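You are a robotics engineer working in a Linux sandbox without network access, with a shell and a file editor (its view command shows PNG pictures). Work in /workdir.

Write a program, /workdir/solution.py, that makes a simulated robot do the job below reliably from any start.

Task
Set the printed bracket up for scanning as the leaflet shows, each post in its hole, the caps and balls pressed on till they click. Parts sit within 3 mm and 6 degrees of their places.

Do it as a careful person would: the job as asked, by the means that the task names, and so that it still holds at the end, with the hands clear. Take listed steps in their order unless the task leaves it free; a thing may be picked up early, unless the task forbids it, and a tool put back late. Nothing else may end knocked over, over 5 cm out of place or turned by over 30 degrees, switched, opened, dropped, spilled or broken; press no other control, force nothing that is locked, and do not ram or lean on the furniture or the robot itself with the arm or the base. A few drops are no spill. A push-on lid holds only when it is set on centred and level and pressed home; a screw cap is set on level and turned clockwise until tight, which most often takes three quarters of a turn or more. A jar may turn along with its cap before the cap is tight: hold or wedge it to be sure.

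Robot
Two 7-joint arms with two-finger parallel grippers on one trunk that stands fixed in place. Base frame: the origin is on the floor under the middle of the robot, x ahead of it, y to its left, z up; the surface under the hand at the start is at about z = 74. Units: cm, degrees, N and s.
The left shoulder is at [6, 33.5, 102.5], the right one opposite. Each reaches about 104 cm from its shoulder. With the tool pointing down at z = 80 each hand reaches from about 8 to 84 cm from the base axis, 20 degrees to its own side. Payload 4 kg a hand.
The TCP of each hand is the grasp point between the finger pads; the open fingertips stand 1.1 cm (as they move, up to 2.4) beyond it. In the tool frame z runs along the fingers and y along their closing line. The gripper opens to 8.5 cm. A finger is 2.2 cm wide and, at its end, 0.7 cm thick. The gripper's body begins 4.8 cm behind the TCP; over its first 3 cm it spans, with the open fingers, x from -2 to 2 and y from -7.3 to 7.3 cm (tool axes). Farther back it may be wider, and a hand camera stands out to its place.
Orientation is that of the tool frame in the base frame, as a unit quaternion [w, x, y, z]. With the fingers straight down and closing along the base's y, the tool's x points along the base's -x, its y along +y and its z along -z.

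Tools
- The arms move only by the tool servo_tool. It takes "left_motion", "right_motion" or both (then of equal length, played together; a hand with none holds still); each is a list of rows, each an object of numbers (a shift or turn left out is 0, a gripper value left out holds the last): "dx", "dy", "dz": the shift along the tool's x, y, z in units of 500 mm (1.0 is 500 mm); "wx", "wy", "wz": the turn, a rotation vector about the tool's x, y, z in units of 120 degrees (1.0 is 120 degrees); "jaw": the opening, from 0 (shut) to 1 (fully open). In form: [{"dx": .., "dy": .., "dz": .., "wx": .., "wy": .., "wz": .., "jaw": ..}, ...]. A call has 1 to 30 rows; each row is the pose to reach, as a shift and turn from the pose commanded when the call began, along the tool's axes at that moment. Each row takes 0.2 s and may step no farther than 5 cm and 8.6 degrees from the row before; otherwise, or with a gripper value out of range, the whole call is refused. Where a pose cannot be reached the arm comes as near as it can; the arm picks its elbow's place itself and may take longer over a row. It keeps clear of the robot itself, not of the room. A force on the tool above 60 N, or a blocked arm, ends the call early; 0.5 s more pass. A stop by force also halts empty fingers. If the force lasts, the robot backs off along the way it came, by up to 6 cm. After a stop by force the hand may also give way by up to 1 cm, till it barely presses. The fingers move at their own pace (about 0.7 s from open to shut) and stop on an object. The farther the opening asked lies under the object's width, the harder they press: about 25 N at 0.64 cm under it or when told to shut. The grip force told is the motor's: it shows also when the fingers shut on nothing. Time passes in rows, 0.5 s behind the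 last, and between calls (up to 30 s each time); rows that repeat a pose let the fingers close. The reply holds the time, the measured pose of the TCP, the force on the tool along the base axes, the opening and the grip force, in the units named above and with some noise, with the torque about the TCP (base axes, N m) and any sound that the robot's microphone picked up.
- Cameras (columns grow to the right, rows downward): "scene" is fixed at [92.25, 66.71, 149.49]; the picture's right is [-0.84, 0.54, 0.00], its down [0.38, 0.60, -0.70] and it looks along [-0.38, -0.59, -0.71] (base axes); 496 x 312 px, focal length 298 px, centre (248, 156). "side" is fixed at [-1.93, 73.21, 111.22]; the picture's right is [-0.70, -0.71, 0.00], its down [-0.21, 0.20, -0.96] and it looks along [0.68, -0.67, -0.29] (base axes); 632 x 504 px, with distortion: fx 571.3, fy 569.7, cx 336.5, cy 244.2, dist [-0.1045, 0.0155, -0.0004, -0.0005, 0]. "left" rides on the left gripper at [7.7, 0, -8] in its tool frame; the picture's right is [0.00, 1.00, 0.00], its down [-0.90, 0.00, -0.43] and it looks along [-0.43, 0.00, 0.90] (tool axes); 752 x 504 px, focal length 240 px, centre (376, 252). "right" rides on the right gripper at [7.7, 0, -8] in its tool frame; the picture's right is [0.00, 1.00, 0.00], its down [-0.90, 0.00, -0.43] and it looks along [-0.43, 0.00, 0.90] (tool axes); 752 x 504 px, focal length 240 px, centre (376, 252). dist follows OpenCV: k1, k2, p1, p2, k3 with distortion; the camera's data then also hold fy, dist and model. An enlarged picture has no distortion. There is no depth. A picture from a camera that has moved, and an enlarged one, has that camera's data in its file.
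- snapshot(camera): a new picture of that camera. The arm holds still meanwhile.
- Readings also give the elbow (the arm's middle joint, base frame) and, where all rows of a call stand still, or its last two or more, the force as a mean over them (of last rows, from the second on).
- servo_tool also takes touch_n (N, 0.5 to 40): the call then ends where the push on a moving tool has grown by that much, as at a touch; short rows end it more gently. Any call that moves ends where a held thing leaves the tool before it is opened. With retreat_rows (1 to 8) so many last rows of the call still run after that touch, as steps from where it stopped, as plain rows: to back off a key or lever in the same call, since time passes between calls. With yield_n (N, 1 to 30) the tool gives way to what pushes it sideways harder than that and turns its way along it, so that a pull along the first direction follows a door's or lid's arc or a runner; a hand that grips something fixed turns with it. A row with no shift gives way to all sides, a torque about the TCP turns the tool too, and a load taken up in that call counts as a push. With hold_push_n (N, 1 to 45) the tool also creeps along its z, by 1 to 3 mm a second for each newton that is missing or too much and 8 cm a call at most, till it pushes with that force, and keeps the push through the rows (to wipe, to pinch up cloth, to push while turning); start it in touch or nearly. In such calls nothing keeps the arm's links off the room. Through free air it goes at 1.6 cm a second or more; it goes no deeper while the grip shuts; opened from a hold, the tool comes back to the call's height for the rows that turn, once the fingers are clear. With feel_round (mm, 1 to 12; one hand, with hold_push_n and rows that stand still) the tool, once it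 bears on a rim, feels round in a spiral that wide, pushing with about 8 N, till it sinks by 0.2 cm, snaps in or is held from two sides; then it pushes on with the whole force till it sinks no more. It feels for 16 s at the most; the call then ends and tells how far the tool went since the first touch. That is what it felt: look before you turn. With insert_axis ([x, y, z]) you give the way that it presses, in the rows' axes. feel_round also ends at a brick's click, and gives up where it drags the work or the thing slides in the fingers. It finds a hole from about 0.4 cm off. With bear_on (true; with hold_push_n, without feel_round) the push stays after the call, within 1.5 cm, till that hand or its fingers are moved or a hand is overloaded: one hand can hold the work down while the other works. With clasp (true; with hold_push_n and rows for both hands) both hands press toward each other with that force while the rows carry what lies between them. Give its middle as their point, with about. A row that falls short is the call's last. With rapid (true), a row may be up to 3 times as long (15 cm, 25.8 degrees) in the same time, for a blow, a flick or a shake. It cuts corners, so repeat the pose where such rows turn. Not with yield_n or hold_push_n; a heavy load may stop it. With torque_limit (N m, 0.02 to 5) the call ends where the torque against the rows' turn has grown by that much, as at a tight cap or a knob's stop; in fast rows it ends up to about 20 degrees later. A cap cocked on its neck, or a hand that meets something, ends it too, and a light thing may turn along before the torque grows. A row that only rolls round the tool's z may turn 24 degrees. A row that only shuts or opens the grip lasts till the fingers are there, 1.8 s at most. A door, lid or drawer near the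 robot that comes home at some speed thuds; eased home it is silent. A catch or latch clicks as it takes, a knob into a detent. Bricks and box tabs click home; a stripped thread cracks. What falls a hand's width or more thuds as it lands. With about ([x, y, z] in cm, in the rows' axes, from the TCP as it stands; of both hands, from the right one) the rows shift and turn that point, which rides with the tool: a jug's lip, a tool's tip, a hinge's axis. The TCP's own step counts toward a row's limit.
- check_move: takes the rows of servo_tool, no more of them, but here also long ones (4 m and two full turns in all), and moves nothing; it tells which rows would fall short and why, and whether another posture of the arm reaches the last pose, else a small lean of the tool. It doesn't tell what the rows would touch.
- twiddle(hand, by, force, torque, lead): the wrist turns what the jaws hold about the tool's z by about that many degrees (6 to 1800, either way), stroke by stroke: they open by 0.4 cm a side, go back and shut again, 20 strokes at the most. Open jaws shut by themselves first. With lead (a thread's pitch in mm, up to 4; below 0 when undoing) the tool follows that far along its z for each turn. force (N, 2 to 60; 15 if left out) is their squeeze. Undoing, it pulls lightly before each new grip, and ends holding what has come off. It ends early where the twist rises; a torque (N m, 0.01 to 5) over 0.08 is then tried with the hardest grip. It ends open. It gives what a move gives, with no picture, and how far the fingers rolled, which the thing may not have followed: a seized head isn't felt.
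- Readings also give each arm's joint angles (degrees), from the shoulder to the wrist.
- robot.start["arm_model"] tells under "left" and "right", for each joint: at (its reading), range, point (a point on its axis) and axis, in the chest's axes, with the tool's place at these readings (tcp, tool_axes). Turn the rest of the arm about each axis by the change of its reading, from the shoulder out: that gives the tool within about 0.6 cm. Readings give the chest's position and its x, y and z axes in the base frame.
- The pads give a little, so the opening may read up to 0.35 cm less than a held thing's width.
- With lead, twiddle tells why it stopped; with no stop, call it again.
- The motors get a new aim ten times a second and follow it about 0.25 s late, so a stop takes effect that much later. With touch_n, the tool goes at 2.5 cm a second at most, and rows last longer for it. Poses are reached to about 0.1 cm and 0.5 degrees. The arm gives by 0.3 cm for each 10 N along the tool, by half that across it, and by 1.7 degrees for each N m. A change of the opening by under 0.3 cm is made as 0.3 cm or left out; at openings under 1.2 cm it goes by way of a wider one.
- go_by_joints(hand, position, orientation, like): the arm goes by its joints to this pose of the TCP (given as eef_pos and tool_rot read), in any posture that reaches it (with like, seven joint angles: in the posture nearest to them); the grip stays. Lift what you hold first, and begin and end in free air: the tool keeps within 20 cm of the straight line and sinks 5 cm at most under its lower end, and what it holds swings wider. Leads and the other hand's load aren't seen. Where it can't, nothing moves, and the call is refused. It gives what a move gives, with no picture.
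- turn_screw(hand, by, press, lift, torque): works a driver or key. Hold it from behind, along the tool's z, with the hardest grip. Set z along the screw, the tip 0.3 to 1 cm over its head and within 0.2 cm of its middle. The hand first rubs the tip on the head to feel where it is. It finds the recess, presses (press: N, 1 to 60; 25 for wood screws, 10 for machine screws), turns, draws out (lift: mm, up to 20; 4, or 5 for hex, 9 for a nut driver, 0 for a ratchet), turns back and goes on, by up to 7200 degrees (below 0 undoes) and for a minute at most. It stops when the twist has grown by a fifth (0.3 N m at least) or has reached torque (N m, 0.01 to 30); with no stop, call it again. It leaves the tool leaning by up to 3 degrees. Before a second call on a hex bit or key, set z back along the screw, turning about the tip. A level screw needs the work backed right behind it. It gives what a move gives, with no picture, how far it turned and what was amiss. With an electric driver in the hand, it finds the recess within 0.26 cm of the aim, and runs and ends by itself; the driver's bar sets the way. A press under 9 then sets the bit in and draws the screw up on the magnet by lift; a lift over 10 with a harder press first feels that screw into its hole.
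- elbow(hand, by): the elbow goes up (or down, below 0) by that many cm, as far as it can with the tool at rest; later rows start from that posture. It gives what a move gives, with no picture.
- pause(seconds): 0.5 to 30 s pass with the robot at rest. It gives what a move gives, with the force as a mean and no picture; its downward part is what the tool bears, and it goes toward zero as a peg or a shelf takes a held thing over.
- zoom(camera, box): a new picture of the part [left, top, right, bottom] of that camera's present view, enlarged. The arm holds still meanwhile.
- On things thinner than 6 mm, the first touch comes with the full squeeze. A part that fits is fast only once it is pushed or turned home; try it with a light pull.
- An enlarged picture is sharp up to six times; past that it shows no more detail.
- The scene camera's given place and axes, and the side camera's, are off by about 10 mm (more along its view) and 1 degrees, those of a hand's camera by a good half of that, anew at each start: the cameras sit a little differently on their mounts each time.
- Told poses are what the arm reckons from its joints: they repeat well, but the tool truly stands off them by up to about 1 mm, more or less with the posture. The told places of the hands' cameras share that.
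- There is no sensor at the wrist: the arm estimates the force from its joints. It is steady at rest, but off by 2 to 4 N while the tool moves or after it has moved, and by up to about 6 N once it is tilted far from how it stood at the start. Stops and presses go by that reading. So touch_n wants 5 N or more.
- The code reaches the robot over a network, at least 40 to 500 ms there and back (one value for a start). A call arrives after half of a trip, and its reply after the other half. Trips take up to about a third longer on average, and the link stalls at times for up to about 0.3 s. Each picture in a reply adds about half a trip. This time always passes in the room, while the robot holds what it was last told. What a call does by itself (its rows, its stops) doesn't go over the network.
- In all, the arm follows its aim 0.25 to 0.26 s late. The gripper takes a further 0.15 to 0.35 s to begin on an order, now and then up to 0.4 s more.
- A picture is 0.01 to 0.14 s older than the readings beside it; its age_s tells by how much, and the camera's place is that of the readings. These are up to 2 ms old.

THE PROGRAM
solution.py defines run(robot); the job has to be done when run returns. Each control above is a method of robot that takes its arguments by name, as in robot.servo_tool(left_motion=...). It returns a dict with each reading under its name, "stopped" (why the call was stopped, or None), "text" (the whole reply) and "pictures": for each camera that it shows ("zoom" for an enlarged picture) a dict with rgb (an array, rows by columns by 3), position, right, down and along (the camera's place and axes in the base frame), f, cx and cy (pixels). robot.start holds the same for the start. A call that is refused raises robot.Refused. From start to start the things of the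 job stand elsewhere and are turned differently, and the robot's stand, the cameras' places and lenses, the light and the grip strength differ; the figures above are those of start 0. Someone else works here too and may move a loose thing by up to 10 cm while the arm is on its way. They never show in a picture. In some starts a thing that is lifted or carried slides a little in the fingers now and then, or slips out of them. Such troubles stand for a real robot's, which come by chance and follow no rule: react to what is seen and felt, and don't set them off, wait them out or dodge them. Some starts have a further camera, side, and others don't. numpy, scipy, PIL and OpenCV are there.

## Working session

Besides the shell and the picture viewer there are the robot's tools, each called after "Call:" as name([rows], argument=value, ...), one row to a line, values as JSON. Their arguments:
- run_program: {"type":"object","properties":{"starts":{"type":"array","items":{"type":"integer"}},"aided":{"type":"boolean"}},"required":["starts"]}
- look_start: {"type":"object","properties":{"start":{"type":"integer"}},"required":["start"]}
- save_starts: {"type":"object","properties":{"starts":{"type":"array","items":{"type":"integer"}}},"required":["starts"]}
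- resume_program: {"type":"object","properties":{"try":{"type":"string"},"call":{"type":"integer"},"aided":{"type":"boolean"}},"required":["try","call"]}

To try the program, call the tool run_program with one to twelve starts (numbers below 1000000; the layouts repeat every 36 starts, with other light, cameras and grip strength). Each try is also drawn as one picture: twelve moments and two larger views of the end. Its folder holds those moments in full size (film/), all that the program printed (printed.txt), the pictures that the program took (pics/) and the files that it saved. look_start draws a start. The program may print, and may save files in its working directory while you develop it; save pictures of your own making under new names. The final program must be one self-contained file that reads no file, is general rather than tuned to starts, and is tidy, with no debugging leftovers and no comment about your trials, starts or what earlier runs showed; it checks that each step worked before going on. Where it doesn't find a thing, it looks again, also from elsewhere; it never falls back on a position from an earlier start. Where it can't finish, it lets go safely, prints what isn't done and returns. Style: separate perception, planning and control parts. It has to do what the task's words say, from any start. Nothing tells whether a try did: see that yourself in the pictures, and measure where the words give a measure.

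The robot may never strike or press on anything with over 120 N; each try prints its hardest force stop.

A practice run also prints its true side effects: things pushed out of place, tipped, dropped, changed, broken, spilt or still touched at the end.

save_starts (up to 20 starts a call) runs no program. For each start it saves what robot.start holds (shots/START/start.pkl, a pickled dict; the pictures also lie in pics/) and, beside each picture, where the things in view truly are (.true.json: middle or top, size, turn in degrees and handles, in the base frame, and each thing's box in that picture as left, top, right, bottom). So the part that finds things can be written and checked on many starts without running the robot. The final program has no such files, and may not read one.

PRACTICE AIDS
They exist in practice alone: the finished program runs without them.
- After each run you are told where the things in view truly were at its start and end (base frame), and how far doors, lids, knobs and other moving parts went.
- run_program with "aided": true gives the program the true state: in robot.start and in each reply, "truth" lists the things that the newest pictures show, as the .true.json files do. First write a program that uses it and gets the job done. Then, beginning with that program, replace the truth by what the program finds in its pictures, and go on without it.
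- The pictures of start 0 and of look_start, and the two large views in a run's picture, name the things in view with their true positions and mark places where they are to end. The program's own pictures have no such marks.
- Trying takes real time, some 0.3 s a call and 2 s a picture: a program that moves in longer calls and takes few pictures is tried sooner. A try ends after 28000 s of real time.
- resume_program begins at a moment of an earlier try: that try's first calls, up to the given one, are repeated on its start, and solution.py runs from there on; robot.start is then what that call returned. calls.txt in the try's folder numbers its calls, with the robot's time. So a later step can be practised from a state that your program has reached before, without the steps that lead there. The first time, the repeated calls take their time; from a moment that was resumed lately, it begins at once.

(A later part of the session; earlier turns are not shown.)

View /workdir/runs/022_start120/film.png

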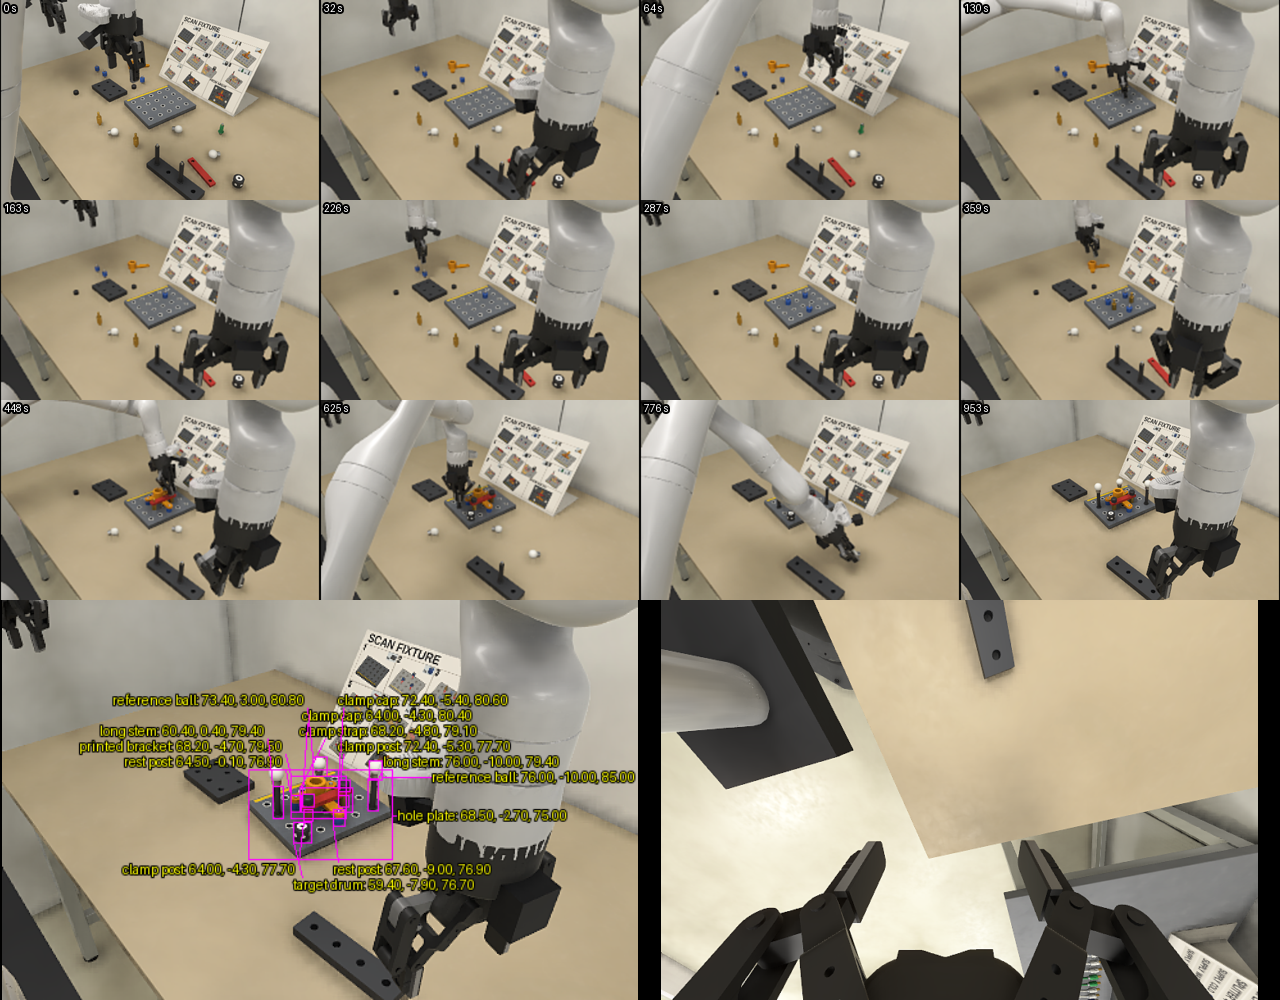

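```bash
cd /workdir && cat src/a_geometry.py src/b_things.py
```

```text
"""Set a printed bracket up on a hole plate for scanning, as its leaflet shows.

The file has five parts: geometry, the things of the job, perception, planning
and control; the job itself stands at the end. Lengths are in cm, angles in
degrees, forces in N. A pose is a 4 x 4 matrix in the robot's base frame.
"""
from dataclasses import dataclass, field
from functools import cached_property, lru_cache
from itertools import product

import cv2
import numpy as np
from scipy.optimize import least_squares
from scipy.spatial import ConvexHull, KDTree
from scipy.spatial.transform import Rotation

# =============================================================================
# Geometry
# =============================================================================

X, Y, Z = np.eye(3)
DOWN = np.diag([-1.0, 1.0, -1.0])


def unit(v):
    return v / np.maximum(np.linalg.norm(v, axis=-1, keepdims=True), 1e-12)


def turn(axis, degrees):
    """Rotation matrix about an axis; an array of angles gives an array of matrices."""
    angle = np.radians(np.asarray(degrees, float))[..., None, None]
    x, y, z = unit(np.asarray(axis, float))
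    k = np.array([[0, -z, y], [z, 0, -x], [-y, x, 0]])
    return np.eye(3) + np.sin(angle) * k + (1 - np.cos(angle)) * (k @ k)


def from_rotvec(degrees):
    return Rotation.from_rotvec(degrees, degrees=True).as_matrix()


def to_rotvec(matrix):
    return Rotation.from_matrix(matrix).as_rotvec(degrees=True)


def pose(position=(0, 0, 0), rotation=np.eye(3)):
    position, rotation = np.asarray(position, float), np.asarray(rotation, float)
    out = np.zeros(np.broadcast_shapes(position.shape[:-1], rotation.shape[:-2]) + (4, 4))
    out[..., :3, :3], out[..., :3, 3], out[..., 3, 3] = rotation, position, 1
    return out


def nudge(six):
    """The small pose made of a shift and a rotation vector."""
    return pose(six[:3], from_rotvec(six[3:6]))


def inverse(frame):
    back = np.swapaxes(frame[..., :3, :3], -1, -2)
    return pose(-(back @ frame[..., :3, 3:])[..., 0], back)


def apply(frame, points):
    return np.asarray(points, float) @ frame[:3, :3].T + frame[:3, 3]


def lowest(frames, points):
    """The height of the lowest of the points, in one frame or in each of many."""
    return (frames[..., 2, :3] @ np.transpose(points)).min(-1) + frames[..., 2, 3]


def shifted(frame, shift):
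    out = np.array(frame)
    out[..., :3, 3] += shift
    return out


def angle_between(a, b):
    return np.degrees(np.arccos(np.clip(np.sum(unit(a) * unit(b), axis=-1), -1, 1)))


def heading(v):
    return np.degrees(np.arctan2(v[..., 1], v[..., 0]))


def wrap(degrees):
    return (degrees + 180) % 360 - 180


def swing(a, b):
    """The least rotation that takes direction a to direction b."""
    axis = np.cross(a, b)
    return turn(axis if np.linalg.norm(axis) > 1e-9 else np.cross(a, [0.3, 0.5, 0.8]), angle_between(a, b))


def tool_axes(yaw, pitch=0.0, roll=0.0):
    """Fingers down; at yaw 0 the camera is on the robot's side, and pitch lowers the camera."""
    return turn(Z, yaw) @ DOWN @ turn(Y, -np.asarray(pitch)) @ turn(X, roll)


def circle(radius, z=0.0, centre=(0, 0), count=32):
    a = np.linspace(0, 2 * np.pi, count, endpoint=False)
    return np.stack([centre[0] + radius * np.cos(a), centre[1] + radius * np.sin(a), np.full(count, z)], 1)


# =============================================================================
# The things of the job
# =============================================================================

TABLE_Z = 74.0
TABLE_SIZE = np.array([86.0, 140.0])
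WITHIN_TABLE = np.array([(30.0, -58.0), (98.0, 58.0)])
PITCH = 4.2
RACK_PITCH = 4.6
PEG_LENGTH = 1.2
JAW_SPAN = 8.52
SIDES = {'left': 1, 'right': -1}


@dataclass(eq=False)
class Piece:
    """A convex piece of one material."""
    material: str
    corners: np.ndarray

    @cached_property
    def hull(self):
        return ConvexHull(self.corners)

    @cached_property
    def planes(self):
        return np.unique(self.hull.equations.round(5), axis=0)


@dataclass(eq=False)
class Mark:
    """An outline on a level face; its material lies inside it, or outside if it is a hole."""
    material: str
    outline: np.ndarray
    hole: bool = False
    facing: int = 1   # -1 on the underside


@dataclass(eq=False)
class Kind:
    """A kind of thing. Its z axis is up as it stands in the fixture."""
    name: str
    material: str
    pieces: list
    marks: list = field(default_factory=list)
    heart: tuple = (0, 0, 0)   # a point amid its main material
    period: float = 0          # the turn about z after which it looks the same; 0 if it is round
    tilts: tuple = (0,)        # the tilts at which it can rest on a level top
    tipping: tuple = (0, 0)    # how far past the first two of these it may be let go and still fall back
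    holes: tuple = ()          # the mouths of the holes that take pegs
    has_peg: bool = False
    width: float = 0.0         # between the fingers
    waist: tuple = (0, 0)      # the heights between which it is a cylinder of that width
    grips: tuple = ()          # the points that the middle of the pads should take
    finger_floor: float = -9   # the fingertips stay above this height
    entry: float = 0.0         # how far it goes down from first meeting its seat
    clicks: bool = False

    @cached_property
    def corners(self):
        return np.concatenate([piece.corners for piece in self.pieces])

    @cached_property
    def radius(self):
        return np.linalg.norm(self.corners - self.heart, axis=1).max()

    @cached_property
    def length(self):
        return self.corners[:, 2].max()

    @cached_property
    def core(self):
        """Points a millimetre apart on the axis of its waist."""
        return np.reshape([(*self.heart[:2], z) for z in np.arange(*self.waist, 0.1)], (-1, 3))

    @cached_property
    def skin(self):
        """Points spread over the surface, for telling how near the hand comes."""
        step = np.clip(self.radius / 16, 0.35, 1.2)
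        points = [self.corners]
        for piece in self.pieces:
            for a, b, c in piece.corners[piece.hull.simplices]:
                count = int(max(np.linalg.norm(b - a), np.linalg.norm(c - a), np.linalg.norm(c - b)) / step) + 1
                u, v = np.array(np.tril_indices(count + 1))[..., None] / count
                points.append(a + u * (b - a) + v * (c - b))
        points = np.concatenate(points)
        return points[np.unique(np.round(points / step), axis=0, return_index=True)[1]]

    def resting(self, tilt):
        """Its frame as it rests at that tilt on the plane z = 0, with its heart over the origin."""
        frame = pose(rotation=turn(Y, tilt)) @ pose(-np.array(self.heart))
        return shifted(frame, -Z * lowest(frame, self.corners))

    def width_as_held(self, in_hand):
        """Its width between the fingers when it has this frame in the tool's."""
        return self.length if abs(in_hand[1, 2]) > 0.7 else self.width


@dataclass(eq=False)
class Thing:
    kind: Kind
    frame: np.ndarray
    astray: bool = False   # whether it has fallen somewhere and may be hard to get at

    @property
    def centre(self):
        return apply(self.frame, self.kind.heart)

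    @property
    def tilt(self):
        return angle_between(self.frame[:3, 2], Z)

    @property
    def skin(self):
        return apply(self.frame, self.kind.skin)

    def turned(self, axis, degrees):
        """The same thing, turned about an axis through its heart."""
        return Thing(self.kind, pose(self.centre, turn(axis, degrees)) @ shifted(self.frame, -self.centre))

    def end_for_end(self):
        return self.turned(self.frame[:3, 1], 180)


def nearest_alike(kind, goal, frame):
    """The frame that is alike to the goal and turned least from the given one."""
    spin = heading((goal[:3, :3].T @ swing(frame[:3, 2], goal[:3, 2]) @ frame[:3, 0]))
    return goal @ pose(rotation=turn(Z, kind.period * np.round(spin / kind.period) if kind.period else spin))


def difference(kind, a, b):
    """The distance and the angle between two frames of a part, leaving out turns that do not show."""
    b = nearest_alike(kind, b, a)
    return np.linalg.norm(apply(a, kind.heart) - apply(b, kind.heart)), np.linalg.norm(to_rotvec(a[:3, :3].T @ b[:3, :3]))


def lathe(material, *profile, centre=(0, 0)):
    return Piece(material, np.concatenate([circle(r, z, centre) for r, z in profile]))


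def box(material, low, high):
    return Piece(material, np.array(np.meshgrid(*zip(low, high)), float).reshape(3, -1).T)


def lattice(columns, rows, pitch, z):
    return [((i - (columns - 1) / 2) * pitch, (j - (rows - 1) / 2) * pitch, z)
            for j in range(rows) for i in range(columns)]


def peg(material):
    return lathe(material, (0.4, 0), (0.5, 0.1), (0.5, PEG_LENGTH))


def stem(name, material, length, lying):
    top = length - 0.9
    return Kind(name, material,
                [peg('steel'), lathe(material, (1.0, 1.2), (1.0, 1.48)), lathe(material, (0.65, 1.48), (0.65, top)),
                 lathe('steel', (0.35, top), (0.35, length - 0.11), (0.25, length))],
                heart=(0, 0, max(2.9, top - 3)), tilts=(0, lying), has_peg=True, width=1.3, waist=(2, top),
                grips=[(0, 0, max(3.1, top - 3))], finger_floor=1.9, entry=PEG_LENGTH)


def rack(name, columns, rows):
    x, y = columns * RACK_PITCH / 2, rows * RACK_PITCH / 2
    holes = lattice(columns, rows, RACK_PITCH, 1.8)
    return Kind(name, 'dark', [box('dark', (-x, -y, 0), (x, y, 1.8))],
                [Mark('any', circle(0.6, 1.8, hole), hole=True) for hole in holes],
                heart=(0, 0, 1.8), period=180, holes=holes)


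HOLES = lattice(5, 4, PITCH, 0)
STRIPE = np.array([(-10, -8.9, 0), (10, -8.9, 0), (10, -8.1, 0), (-10, -8.1, 0)])
FEET = [(-PITCH, 0), (PITCH, 0), (0, 2 * PITCH)]
BOSS = (0, 0.7)

PLATE = Kind('hole plate', 'grey',
             [box('grey', (-11.2, -9.2, -0.05), (11.2, 9.2, 0)), box('any', (-11.2, -9.2, -2), (11.2, 9.2, -0.05))],
             [Mark('ring', circle(radius, 0, hole), hole=radius < 0.7) for hole in HOLES for radius in (0.86, 0.652)]
             + [Mark('amber', STRIPE)],
             period=360, holes=HOLES)
LEAFLET = Kind('leaflet', 'white', [Piece('white', box('white', (0, -21, 0), (0.2, 21, 30.9)).corners @ turn(Y, 30).T)],
               heart=(2.5, 0, 4.3), period=360)
WIDE_RACK = rack('wide rack', 3, 2)
LONG_RACK = rack('long rack', 4, 1)
REST_POST = Kind('rest post', 'blue',
                 [peg('steel'), lathe('blue', (1.1, 1.2), (1.1, 2.92), (1.01, 3.0)),
                  lathe('steel', (0.4, 3.0), (0.4, 4.0), (0.22, 4.2))],
                 heart=(0, 0, 2.1), tilts=(0, 90), has_peg=True, width=2.2, waist=(1.2, 2.9),
                 grips=[(0, 0, 2.2)], finger_floor=1.55, entry=PEG_LENGTH)
CLAMP_POST = Kind('clamp post', 'amber',
                  [peg('amber'), lathe('amber', (0.895, 1.2), (0.895, 3.76), (0.86, 3.8)),
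                   lathe('amber', (0.4, 3.8), (0.4, 5.73), (0.28, 5.85))],
                  heart=(0, 0, 2.5), tilts=(0, 90), has_peg=True, width=1.8, waist=(1.2, 3.8),
                  grips=[(0, 0, 2.7)], finger_floor=1.6, entry=PEG_LENGTH)
BRACKET = Kind('bracket', 'amber',
               [Piece('amber', np.concatenate([circle(1.15, z, end) for z in (0, 0.8) for end in (BOSS, foot)]))
                for foot in FEET] + [lathe('amber', (2.11, 0), (2.11, 0.8), centre=BOSS),
                                     lathe('amber', (2.0, 0.8), (2.0, 3.29), (1.89, 3.4), centre=BOSS)],
               [Mark('any', circle(0.46, 0.8, foot), hole=True) for foot in FEET],
               heart=(*BOSS, 0.8), period=360, width=4.0, waist=(1.0, 3.3),
               grips=[(*BOSS, 2.4)], finger_floor=1.3, entry=1.2)
STRAP = Kind('strap', 'red', [box('red', (-5.59, -1, 0), (5.59, 1, 1))],
             [Mark('any', circle(0.49, 1, (x, 0)), hole=True) for x in (-PITCH, PITCH)],
             heart=(0, 0, 0.5), period=180, width=2.0, grips=[(x, 0, 0.5) for x in (-4.2, -3.6, 0, 3.6, 4.2)], entry=2.1)
CAP = Kind('cap', 'dark', [lathe('dark', (1.12, 0), (1.12, 1.34), (0.9, 1.58))],
           [Mark('ring', circle(0.47), hole=True, facing=-1)],
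           heart=(0, 0, 0.8), tilts=(0, 90, 180), tipping=(35, 15), width=2.2, waist=(0, 1.35),
           grips=[(0, 0, 0.8)], finger_floor=0.3, entry=1.1, clicks=True)
DRUM = Kind('target drum', 'dark', [peg('steel'), lathe('dark', (1.5, 1.2), (1.5, 3.68), (1.38, 3.81))],
            [Mark('white', circle(0.9, 3.81)), Mark('white', circle(0.35, 3.81), hole=True)],
            heart=(0, 0, 2.0), tilts=(0, 90, 180), has_peg=True, width=3.0, waist=(1.2, 3.7),
            grips=[(0, 0, 2.6)], finger_floor=1.6, entry=PEG_LENGTH)
SHORT_STEM = stem('short stem', 'green', 5.1, 97)
LONG_STEM = stem('long stem', 'dark', 9.3, 93)
BALL = Kind('ball', 'white',
            [lathe('steel', (0.905, 0), (0.905, 0.94), (0.85, 1.0)),
             lathe('white', *[(1.406 * np.sin(a), 2.19 - 1.406 * np.cos(a)) for a in np.linspace(0.55, 3.1, 16)])],
            heart=(0, 0, 2.19), tilts=(76.4, 0), width=2.8, grips=[(0, 0, 2.19)], entry=0.9, clicks=True)


@dataclass(eq=False)
class Seat:
    """A part's place: the column and row of the holes under it, and its foot's height over the plate."""
    kind: Kind
    column: float
    row: float
    height: float = -PEG_LENGTH

    def frame(self, plate):
        return plate.frame @ pose((self.column * PITCH, self.row * PITCH, self.height))


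LEAFLET_STEPS = [
    [Seat(REST_POST, -1, -0.5), Seat(REST_POST, 1, -0.5), Seat(REST_POST, 0, 1.5)],
    [Seat(CLAMP_POST, -1, 0.5), Seat(CLAMP_POST, 1, 0.5)],
    [Seat(BRACKET, 0, -0.5, 1.8)],
    [Seat(STRAP, 0, 0.5, 2.6)],
    [Seat(CAP, -1, 0.5, 3.6), Seat(CAP, 1, 0.5, 3.6)],
    [Seat(DRUM, 2, 1.5)],
    [Seat(SHORT_STEM, -1, -1.5), Seat(LONG_STEM, 2, -0.5), Seat(LONG_STEM, -2, 1.5)],
    [Seat(BALL, -1, -1.5, 3.0), Seat(BALL, 2, -0.5, 7.2), Seat(BALL, -2, 1.5, 7.2)],
]
SEATS = [seat for step in LEAFLET_STEPS for seat in step]
SURROUNDINGS = (PLATE, LEAFLET, WIDE_RACK, LONG_RACK)
PARTS = (BRACKET, STRAP, REST_POST, SHORT_STEM, CLAMP_POST, LONG_STEM, DRUM, CAP, BALL)


def fingertip(opening):
    """How far the fingertips stand beyond the TCP."""
    return np.sqrt(5.715 ** 2 - (3.757 - (8.5 - opening) / 2) ** 2) - 3.29


def finger_boxes(opening):
    """The pads, their backs and the knuckles as (low, high) corners in the tool frame."""
    tip, y = fingertip(opening), opening / 2
    one = np.array([[(-1.1, y, tip - 3.75), (1.1, y + 0.7, tip)],
                    [(-0.75, y + 0.7, tip - 3.75), (0.75, y + 1.3, tip - 0.6)],
                    [(-1.4, y, tip - 5.5), (1.4, y + 3.2, tip - 3.8)]])
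    return np.concatenate([one, np.sort(one * [1, -1, 1], axis=1)])


BODY_BOXES = np.array([[(-2, -6.7, -8), (2, 6.7, -5)],          # linkage
                       [(-3, -4.3, -12), (3, 4.3, -4.8)],       # palm
                       [(-5.4, -2.5, -12), (-3, 2.5, -7.7)],    # cable block
                       [(3, -1.6, -11.2), (9.7, 1.6, -7.7)],    # camera
                       [(3, -5, -17), (8, 5, -13)],             # vision module
                       [(-4.5, -4.5, -36), (4.5, 4.5, -9.5)]])  # wrist


@lru_cache(maxsize=None)
def hand_in_view(opening):
    """The parts of the gripper that its own camera sees."""
    pieces = [box('dark', low, high) for low, high in finger_boxes(opening)]
    root = box('dark', (-2, 0.6, -9), (2, 5.5, -7)).corners
    links = [Piece('dark', np.concatenate([pieces[i].corners, root * [1, side, 1]]))
             for i, side in ((2, 1), (5, -1))]
    return Kind('hand', 'dark', pieces + links + [box('dark', (-3.7, -2, -12), (3.7, 2, -6))])
```

```bash
cd /workdir && cat src/c_view.py src/f_control.py
```

```text
# =============================================================================
# Perception
# =============================================================================

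def ramp(value, zero, one):
    return np.clip((value - zero) / (one - zero), 0, 1)


def sample(image, pixels):
    """Bilinear look-up at an array of (column, row) places."""
    grid = np.ascontiguousarray(pixels, np.float32).reshape(len(pixels), -1, 2)
    values = cv2.remap(image, grid, None, cv2.INTER_LINEAR, borderMode=cv2.BORDER_REPLICATE)
    return values.reshape(pixels.shape[:-1] + image.shape[2:])


class View:
    """A hand camera's picture, with the tool's pose and the camera's mount on the tool."""

    def __init__(self, picture, tool, opening, mount, table_colour):
        self.rgb = np.asarray(picture['rgb'], np.float32)
        self.focal = picture['f']
        self.middle = np.array([picture['cx'], picture['cy']]) - 0.5
        self.size = np.array(self.rgb.shape[1::-1])
        self.tool = tool
        self.frame = tool @ mount
        self.hand = [Thing(hand_in_view(round(opening, 1)), tool)]
        self.table_colour = table_colour
        self._maps = {}

    @property
    def eye(self):
        return self.frame[:3, 3]

    def project(self, points):
        local = (points - self.eye) @ self.frame[:3, :3]
        return local[..., :2] / np.maximum(local[..., 2:], 0.3) * self.focal + self.middle

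    def contains(self, pixels, border):
        return np.all((pixels > border) & (pixels < self.size - 1 - border), axis=-1)

    def scale(self, point):
        """Pixels to a cm at that point."""
        return self.focal / max((point - self.eye) @ self.frame[:3, 2], 1.0)

    @cached_property
    def smooth(self):
        return cv2.GaussianBlur(self.rgb, (0, 0), 0.8)

    @cached_property
    def tints(self):
        """Lightness, redness and blueness as logarithms, each against the bare table nearby."""
        log = np.log((self.smooth + 6) / (self.table_colour + 6)).astype(np.float32)
        light, red, blue = log[..., 1], log[..., 0] - log[..., 1], log[..., 2] - log[..., 1]
        bare = ((np.abs(red) < 0.05) & (np.abs(blue) < 0.07) & (light > -0.8)).astype(np.float32)
        total, weight = (cv2.GaussianBlur(cv2.resize(a, (47, 32), interpolation=cv2.INTER_AREA), (0, 0), 3)
                         for a in (light * bare, bare))
        return light - cv2.resize(total / (weight + 0.05), tuple(map(int, self.size))), red, blue

    def likeness(self, material):
        """How much each pixel looks like the material, from 0 to 1."""
        if material not in self._maps:
            light, red, blue = self.tints
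            cool = blue - red
            plain = ramp(cool, 0.6, 0.45) * ramp(np.abs(red), 0.35, 0.22) * ramp(blue, -0.3, -0.15)
            rules = {
                'blue': lambda: ramp(cool, 0.45, 0.75) * ramp(blue, 0.1, 0.3),
                'green': lambda: ramp(red, -0.22, -0.45) * ramp(blue, 0.15, 0.0),
                'red': lambda: ramp(red, 0.3, 0.55) * ramp(blue, -0.5, -0.25),
                'amber': lambda: ramp(blue, -0.17, -0.4) * ramp(red, -0.12, -0.02),
                'dark': lambda: ramp(light - cool, -0.6, -0.95) * plain,
                'white': lambda: ramp(cool + 0.3 * light, 0.08, 0.2) * ramp(light, -0.25, 0.0) * plain,
                'steel': lambda: ramp(cool, 0.05, 0.14) * ramp(light, -0.85, -0.55) * plain,
                'grey': lambda: ramp(cool, 0.1, 0.22) * plain,
                'table': lambda: ramp(np.abs(cool), 0.16, 0.09) * ramp(np.abs(red), 0.12, 0.07) * ramp(light, -1.1, -0.8),
                'ring': lambda: 2.5 * light,
                'any': lambda: np.zeros_like(light),
            }
            self._maps[material] = rules[material]().astype(np.float32)
        return self._maps[material]

    def over(self, area):
        """A mask that is 1 where the picture has this rectangle of the table's plane for its background."""
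        columns, rows = (np.arange(n, dtype=np.float32) - middle for n, middle in zip(self.size, self.middle))
        rays = [right * columns + down * rows[:, None] + along * self.focal for right, down, along in self.frame[:3, :3]]
        reach = (self.eye[2] - TABLE_Z) / np.maximum(-rays[2], 1e-3)
        x, y = (self.eye[i] + reach * rays[i] for i in (0, 1))
        return (x > area[0, 0]) & (x < area[1, 0]) & (y > area[0, 1]) & (y < area[1, 1])

    def open_area(self, things):
        """A mask that is 1 where neither the hand nor any of these things shows."""
        mask = np.ones(self.size[::-1], np.uint8)
        for thing in [*things, *self.hand]:
            for piece in thing.kind.pieces:
                points = apply(thing.frame, piece.corners)
                if ((points - self.eye) @ self.frame[:3, 2]).max() > 1:
                    pixels = np.clip(self.project(points), -30000, 30000)
                    cv2.fillConvexPoly(mask, cv2.convexHull(np.round(pixels).astype(np.int32)), 0)
        return cv2.erode(mask, np.ones((5, 5), np.uint8), borderValue=0).astype(np.float32)


@dataclass
class Edges:
    """Points on a thing's outlines as one view shows them; the normals point away from their material."""
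    points: np.ndarray
    normals: np.ndarray
    materials: np.ndarray

    def __getitem__(self, keep):
        return Edges(self.points[keep], self.normals[keep], self.materials[keep])


def first_hit(piece, frame, eye, targets):
    """Where the rays from the eye enter the piece, as a share of the way to their targets."""
    local = inverse(frame)
    origin = apply(local, eye)
    slope = (apply(local, targets) - origin) @ piece.planes[:, :3].T
    slope[np.abs(slope) < 1e-9] = 1e-9
    cross = -(piece.planes[:, :3] @ origin + piece.planes[:, 3]) / slope
    enter = np.where(slope < 0, cross, 0).max(1)
    leave = np.where(slope > 0, cross, np.inf).min(1)
    return np.where(enter < leave, enter, np.inf)


def trace(loop, pixels, spacing):
    """Points about a spacing apart along a closed outline, and the outward normals in the picture."""
    run = np.roll(pixels, -1, 0) - pixels
    length = np.clip(np.linalg.norm(run, axis=1), 1e-6, 600)
    ends = np.cumsum(length)
    count = int(np.clip(ends[-1] / spacing, 8, 160))
    along = (np.arange(count) + 0.5) * ends[-1] / count
    i = np.searchsorted(ends, along)
    share = (1 - (ends[i] - along) / length[i])[:, None]
    sense = np.sign(np.sum(pixels[:, 0] * run[:, 1] - pixels[:, 1] * run[:, 0]))
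    return loop[i] * (1 - share) + np.roll(loop, -1, 0)[i] * share, sense * unit(run[i])[:, ::-1] * [1, -1]


def visible_edges(thing, view, blockers=(), spacing=4.0, border=3):
    """The outlines of a thing that neither it nor the blockers hide, in its own frame."""
    kind, frame = thing.kind, thing.frame
    parts = []
    for index, piece in enumerate(kind.pieces):
        pixels = view.project(apply(frame, piece.corners))
        hull = cv2.convexHull(pixels.astype(np.float32), returnPoints=False)[:, 0]
        parts.append((*trace(piece.corners[hull], pixels[hull], spacing), piece.material, index))
    for mark in kind.marks:
        if mark.facing * (apply(inverse(frame), view.eye)[2] - mark.outline[0, 2]) > 1.5:
            points, normals = trace(mark.outline, view.project(apply(frame, mark.outline)), spacing)
            parts.append((points, -normals if mark.hole else normals, mark.material, -1))
    counts = [len(part[0]) for part in parts]
    edges = Edges(np.concatenate([part[0] for part in parts]), np.concatenate([part[1] for part in parts]),
                  np.repeat([part[2] for part in parts], counts))
    owner = np.repeat([part[3] for part in parts], counts)
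    world = apply(frame, edges.points)
    beside = world + 0.04 * edges.normals @ view.frame[:3, :2].T
    in_front = 1 - 0.15 / np.linalg.norm(world - view.eye, axis=1)
    keep = view.contains(view.project(world), border) & ((world - view.eye) @ view.frame[:3, 2] > 2)
    for index, piece in enumerate(kind.pieces):
        if len(parts) > 1:
            hit = first_hit(piece, frame, view.eye, beside)
            same = (edges.materials == piece.material) & (owner >= 0)
            keep &= (owner == index) | ~((hit < in_front) | (same & np.isfinite(hit)))
    for other in blockers:
        sight = unit(other.centre - view.eye)
        near = keep & (np.linalg.norm(np.cross(unit(world - view.eye), sight), axis=1)
                       * np.linalg.norm(other.centre - view.eye) < other.kind.radius + 0.2)
        for piece in other.kind.pieces if near.any() else ():
            keep[near] &= first_hit(piece, other.frame, view.eye, beside[near]) > in_front[near]
    return edges[keep]


def contrast(view, edges, pixels, offset):
    """How much more each edge's material shows inside it than outside; pixels may have leading axes."""
    out = np.zeros(pixels.shape[:-1], np.float32)
    for material in np.unique(edges.materials):
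        of = edges.materials == material
        depth = np.clip(0.1 * view.focal / (view.eye[2] - TABLE_Z), 0.8, offset) if material == 'ring' else offset
        inner, outer = (pixels[..., of, :] + side * depth * edges.normals[of] for side in (-1, 1))
        inside, outside = sample(view.likeness(material), inner), sample(view.likeness(material), outer)
        if material == 'dark':
            outside = outside * ramp(sample(view.tints[0], outer) - sample(view.tints[0], inner), 0.45, 0.1)
        out[..., of] = np.minimum(inside - outside, 1)
    return out


def match_edges(view, edges, frame, reach):
    """For each edge point, the place across it where the picture changes as it should, and a weight."""
    pixels = view.project(apply(frame, edges.points))
    steps = np.arange(-reach - 2, reach + 2.01, 0.5)
    line = pixels[None] + steps[:, None, None] * edges.normals
    colour = sample(view.smooth, line)
    change = np.zeros(line.shape[:2])
    change[1:-1] = np.linalg.norm(colour[2:] - colour[:-2], axis=2)
    fitting = np.maximum(contrast(view, edges, line, 2.5), 0.25)
    merit = np.sqrt(change) * fitting * np.exp(-0.5 * (steps[:, None] / (1.2 * reach)) ** 2)
    best, each = merit[4:-4].argmax(0) + 4, np.arange(len(pixels))
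    window = best + np.arange(-2, 3)[:, None]
    best = window[change[window, each].argmax(0), each]
    left, peak, right = (change[best + k, each] for k in (-2, 0, 2))
    bend = 2 * peak - left - right
    shift = steps[best] + np.clip(0.5 * (right - left) / np.maximum(bend, 1e-3), -1, 1)
    weight = ramp(peak, 3, 12) * ramp(fitting[best, each], 0, 0.5) * (bend > 0)
    return np.sum(pixels * edges.normals, axis=1) + shift, weight


def fit(thing, views, axes, spread, first_reach, blockers=()):
    """Move a thing so that its outlines meet the pictures' edges.

    spread: how far it may be off along and about the given axes; first_reach: how many pixels
    off an edge may be. Returns the thing and the share of its outlines that the pictures bear out.
    The last unknown lets all outlines swell, so that blur or a slightly other size is not taken for depth.
    """
    anchor = pose(thing.centre, axes)
    local = inverse(anchor) @ thing.frame
    basis = np.diag(np.asarray(spread, float))[:, np.flatnonzero(spread)]
    state, support = np.zeros(basis.shape[1] + 1), 0.0
    slack = max(1.3, 0.02 * views[0].scale(thing.centre))

    def place(values):
        return anchor @ nudge(basis @ values[:-1]) @ local

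    for reach in np.geomspace(first_reach, 2, int(2.3 * np.log(first_reach)) + 1):
        now = Thing(thing.kind, place(state))
        found = []
        for view in views:
            edges = visible_edges(now, view, [*blockers, *view.hand])
            if len(edges.points):
                found.append((view, edges, *match_edges(view, edges, now.frame, reach + abs(state[-1]) * slack)))
        if not found:
            return now, 0.0
        weight = np.concatenate([item[3] for item in found])

        def misses(values):
            frame = place(values)
            return np.concatenate([np.sum(v.project(apply(frame, e.points)) * e.normals, axis=1) - goal
                                   for v, e, goal, _ in found]) + 0.5 * slack * values[-1]

        miss, ones = misses(state), np.eye(len(state))
        slopes = np.stack([(misses(state + 0.01 * step) - miss) / 0.01 for step in ones], 1)
        change = np.zeros(len(state))
        for tolerance in np.array([1, 0.5, 0.3, 0.2, 0.2]) * reach:
            trust = 0.5 * weight / (1 + ((miss + slopes @ change) / tolerance) ** 2) ** 2
            change = -np.linalg.solve(slopes.T @ (trust[:, None] * slopes) + ones, slopes.T @ (trust * miss) + state)
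        state = state + change
        counted = np.where(np.isin(np.concatenate([item[1].materials for item in found]), ('any', 'steel')), 0.3, 1.0)
        support = np.sum(counted * (weight > 0.3) * (np.abs(miss + slopes @ change) < slack)) / (counted.sum() + 5)
    return Thing(thing.kind, place(state)), support


# =============================================================================
# Control
# =============================================================================

GIVE = 0.08   # how far the arm gives for each newton of a downward push
SPLAY = 0.2   # the share of that by which it also gives away from its shoulder


class Setback(Exception):
    """A step did not work out; the job may try again."""


class Hand:
    """One arm with its gripper and camera."""

    def __init__(self, robot, side, readings, planner):
        self.robot, self.side, self.readings, self.planner = robot, side, readings, planner
        picture = robot.start['pictures'][side]
        axes = Rotation.from_matrix(np.stack([picture[name] for name in ('right', 'down', 'along')], 1))
        self.mount = inverse(self.tool) @ pose(picture['position'], axes.as_matrix())
        self.table_colour = find_table_colour(View(picture, self.tool, self.opening, self.mount, None))
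        self.first_view = self._view(picture)
        self.load = None       # the held part, with its frame in the tool's
        self.clicked = False   # whether a click was heard since the last push began

    @property
    def tool(self):
        w, x, y, z = self.readings[f'{self.side}_tool_rot']
        return pose(self.readings[f'{self.side}_eef_pos'], Rotation.from_quat([x, y, z, w]).as_matrix())

    @property
    def opening(self):
        return self.readings[f'{self.side}_width']

    @property
    def joints(self):
        return np.array(self.readings[f'{self.side}_joint angles'])

    @property
    def held(self):
        return Thing(self.load.kind, self.tool @ self.load.frame)

    def _view(self, picture):
        return View(picture, self.tool, self.opening, self.mount, self.table_colour)

    def look(self):
        view = self._view(self.robot.snapshot(camera=self.side)['pictures'][self.side])
        if self.load:
            view.hand.append(self.held)
        return view

    def look_at(self, points, border):
        """An enlarged view of the points with a border of so many cm round them."""
        wide = self.first_view
        as_first = apply(wide.frame @ inverse(self.tool @ self.mount), points)
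        pixels = np.clip(wide.project(as_first), 0, wide.size)
        low, high = pixels.min(0), pixels.max(0)
        share = np.max((high - low + 2 * border * wide.scale(as_first.mean(0))) / wide.size)
        size = np.clip(share, 1 / 6, 0.99) * wide.size
        corner = np.clip((low + high - size) / 2, 0.1, wide.size - size - 0.1)
        reply = self.robot.zoom(camera=self.side, box=[*corner.tolist(), *(corner + size).tolist()])
        return self._view(reply['pictures']['zoom'])

    def follow(self, poses, opening=None, aim=None, **options):
        """Go through the poses; returns whether the touch that the options ask for ended the move.

        aim is the commanded pose, if a force holds the tool off it.
        """
        while len(poses):
            steps = inverse(self.tool if aim is None else aim) @ np.asarray(poses[:30])
            turns = to_rotvec(steps[:, :3, :3])
            count = max(np.argmax(np.append(np.linalg.norm(turns, axis=1) > 165, True)), 1)
            rows = [dict(zip(('dx', 'dy', 'dz', 'wx', 'wy', 'wz'), map(float, [*step[:3, 3] / 50, *spin / 120])))
                    for step, spin in zip(steps[:count], turns)]
            if opening is not None:
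                rows[0]['jaw'] = float(np.clip(opening / JAW_SPAN, 0, 1))
            stopped = self._note(self.robot.servo_tool(**{f'{self.side}_motion': rows}, **options))
            if stopped and not options:
                raise Setback(f'the {self.side} hand was stopped: {stopped}')
            if stopped or not self.is_at(poses[count - 1]):
                return bool(stopped)
            poses, opening, aim = poses[count:], None, None
        return False

    def _note(self, reply):
        """Take in the readings and sounds of a move; returns why it was stopped, if it was."""
        self.readings.update(reply)
        self.clicked |= any(sound in reply['text'].partition('heard:')[2] for sound in ('snap', 'click'))
        self._check_load()
        return reply['stopped']

    def move(self, goal, opening=None, step=2.0, **options):
        """Go straight to a pose nearby."""
        return self.follow([*blend(self.tool, goal, step=step), goal], opening, **options)

    def rise(self, height):
        self.move(shifted(self.tool, height * Z), step=1.5)

    def push(self, goal, force):
        """Go slowly down to a pose and on until that force is met there, and take the force off again."""
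        outward = unit((goal[:3, 3] - self.planner.arms[self.side].shoulder) * [1, 1, 0])
        heights = np.arange(self.tool[2, 3] - goal[2, 3], -0.5 - force * GIVE, -0.2)[1:31]
        rows = [shifted(goal, height * Z + SPLAY * min(height, 0) * outward) for height in heights]
        self.clicked = False
        if not self.follow(rows, touch_n=force):
            self.follow([*blend(rows[-1], at_height(goal, self.tool[2, 3]), step=1.0)], aim=rows[-1])

    def feel_way_in(self):
        down = self.tool[:3, :3].T @ -Z
        self.follow([self.tool] * 3, hold_push_n=14, feel_round=3, insert_axis=down.tolist())

    def set_jaws(self, opening):
        self.follow([self.tool] * 4, opening)

    def grip(self, thing):
        """Shut the fingers on a thing that stands between them."""
        self.set_jaws(0)
        self.load = Thing(thing.kind, centred(thing.kind, inverse(self.tool) @ thing.frame))
        self._check_load()

    def release(self):
        width, self.load = max(self.load.kind.width_as_held(self.load.frame), self.opening), None
        self.set_jaws(width + RELEASE_SPARE)

    def is_at(self, goal):
        miss = inverse(goal) @ self.tool
        return np.linalg.norm(miss[:3, 3]) < 0.6 and np.linalg.norm(to_rotvec(miss[:3, :3])) < 2.5

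    def _check_load(self):
        """If the opening does not fit the part that should be held, let go and raise a setback."""
        if self.load and abs(self.opening - self.load.kind.width_as_held(self.load.frame)) > 0.5:
            name = self.load.kind.name
            self.release()
            raise Setback(f'the {name} is not in the fingers')

    def travel(self, goal, points, opening=None):
        """Go to a pose over whatever stands in between."""
        boxes = hand_boxes(max(self.opening, opening or 0))
        if self.load:
            corners = apply(self.load.frame, self.load.kind.corners)
            boxes = np.concatenate([boxes, [[corners.min(0), corners.max(0)]]])
        path = self.planner.route(self.side, self.tool, goal, self.joints[2], boxes, points)
        if path is not None:
            self.follow([*path, goal], opening)
        if not self.is_at(goal):
            self._travel_by_joints(goal, opening)

    def _travel_by_joints(self, goal, opening):
        """Change the arm's posture high over the table on the way to the goal."""
        arm = self.planner.arms[self.side]
        self.move(arm.drawn_in(at_height(self.tool, HIGH)), opening)
        above = arm.drawn_in(at_height(goal, HIGH))
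        x, y, z, w = Rotation.from_matrix(above[:3, :3]).as_quat().tolist()
        self._note(self.robot.go_by_joints(hand=self.side, position=above[:3, 3].tolist(), orientation=[w, x, y, z],
                                           like=arm.solve(above, 0)[0][0].tolist()))
        self.move(at_height(goal, max(goal[2, 3], TABLE_Z + 20)))
        self.move(goal)
        if not self.is_at(goal):
            raise Setback(f'the {self.side} hand did not reach its goal')
```

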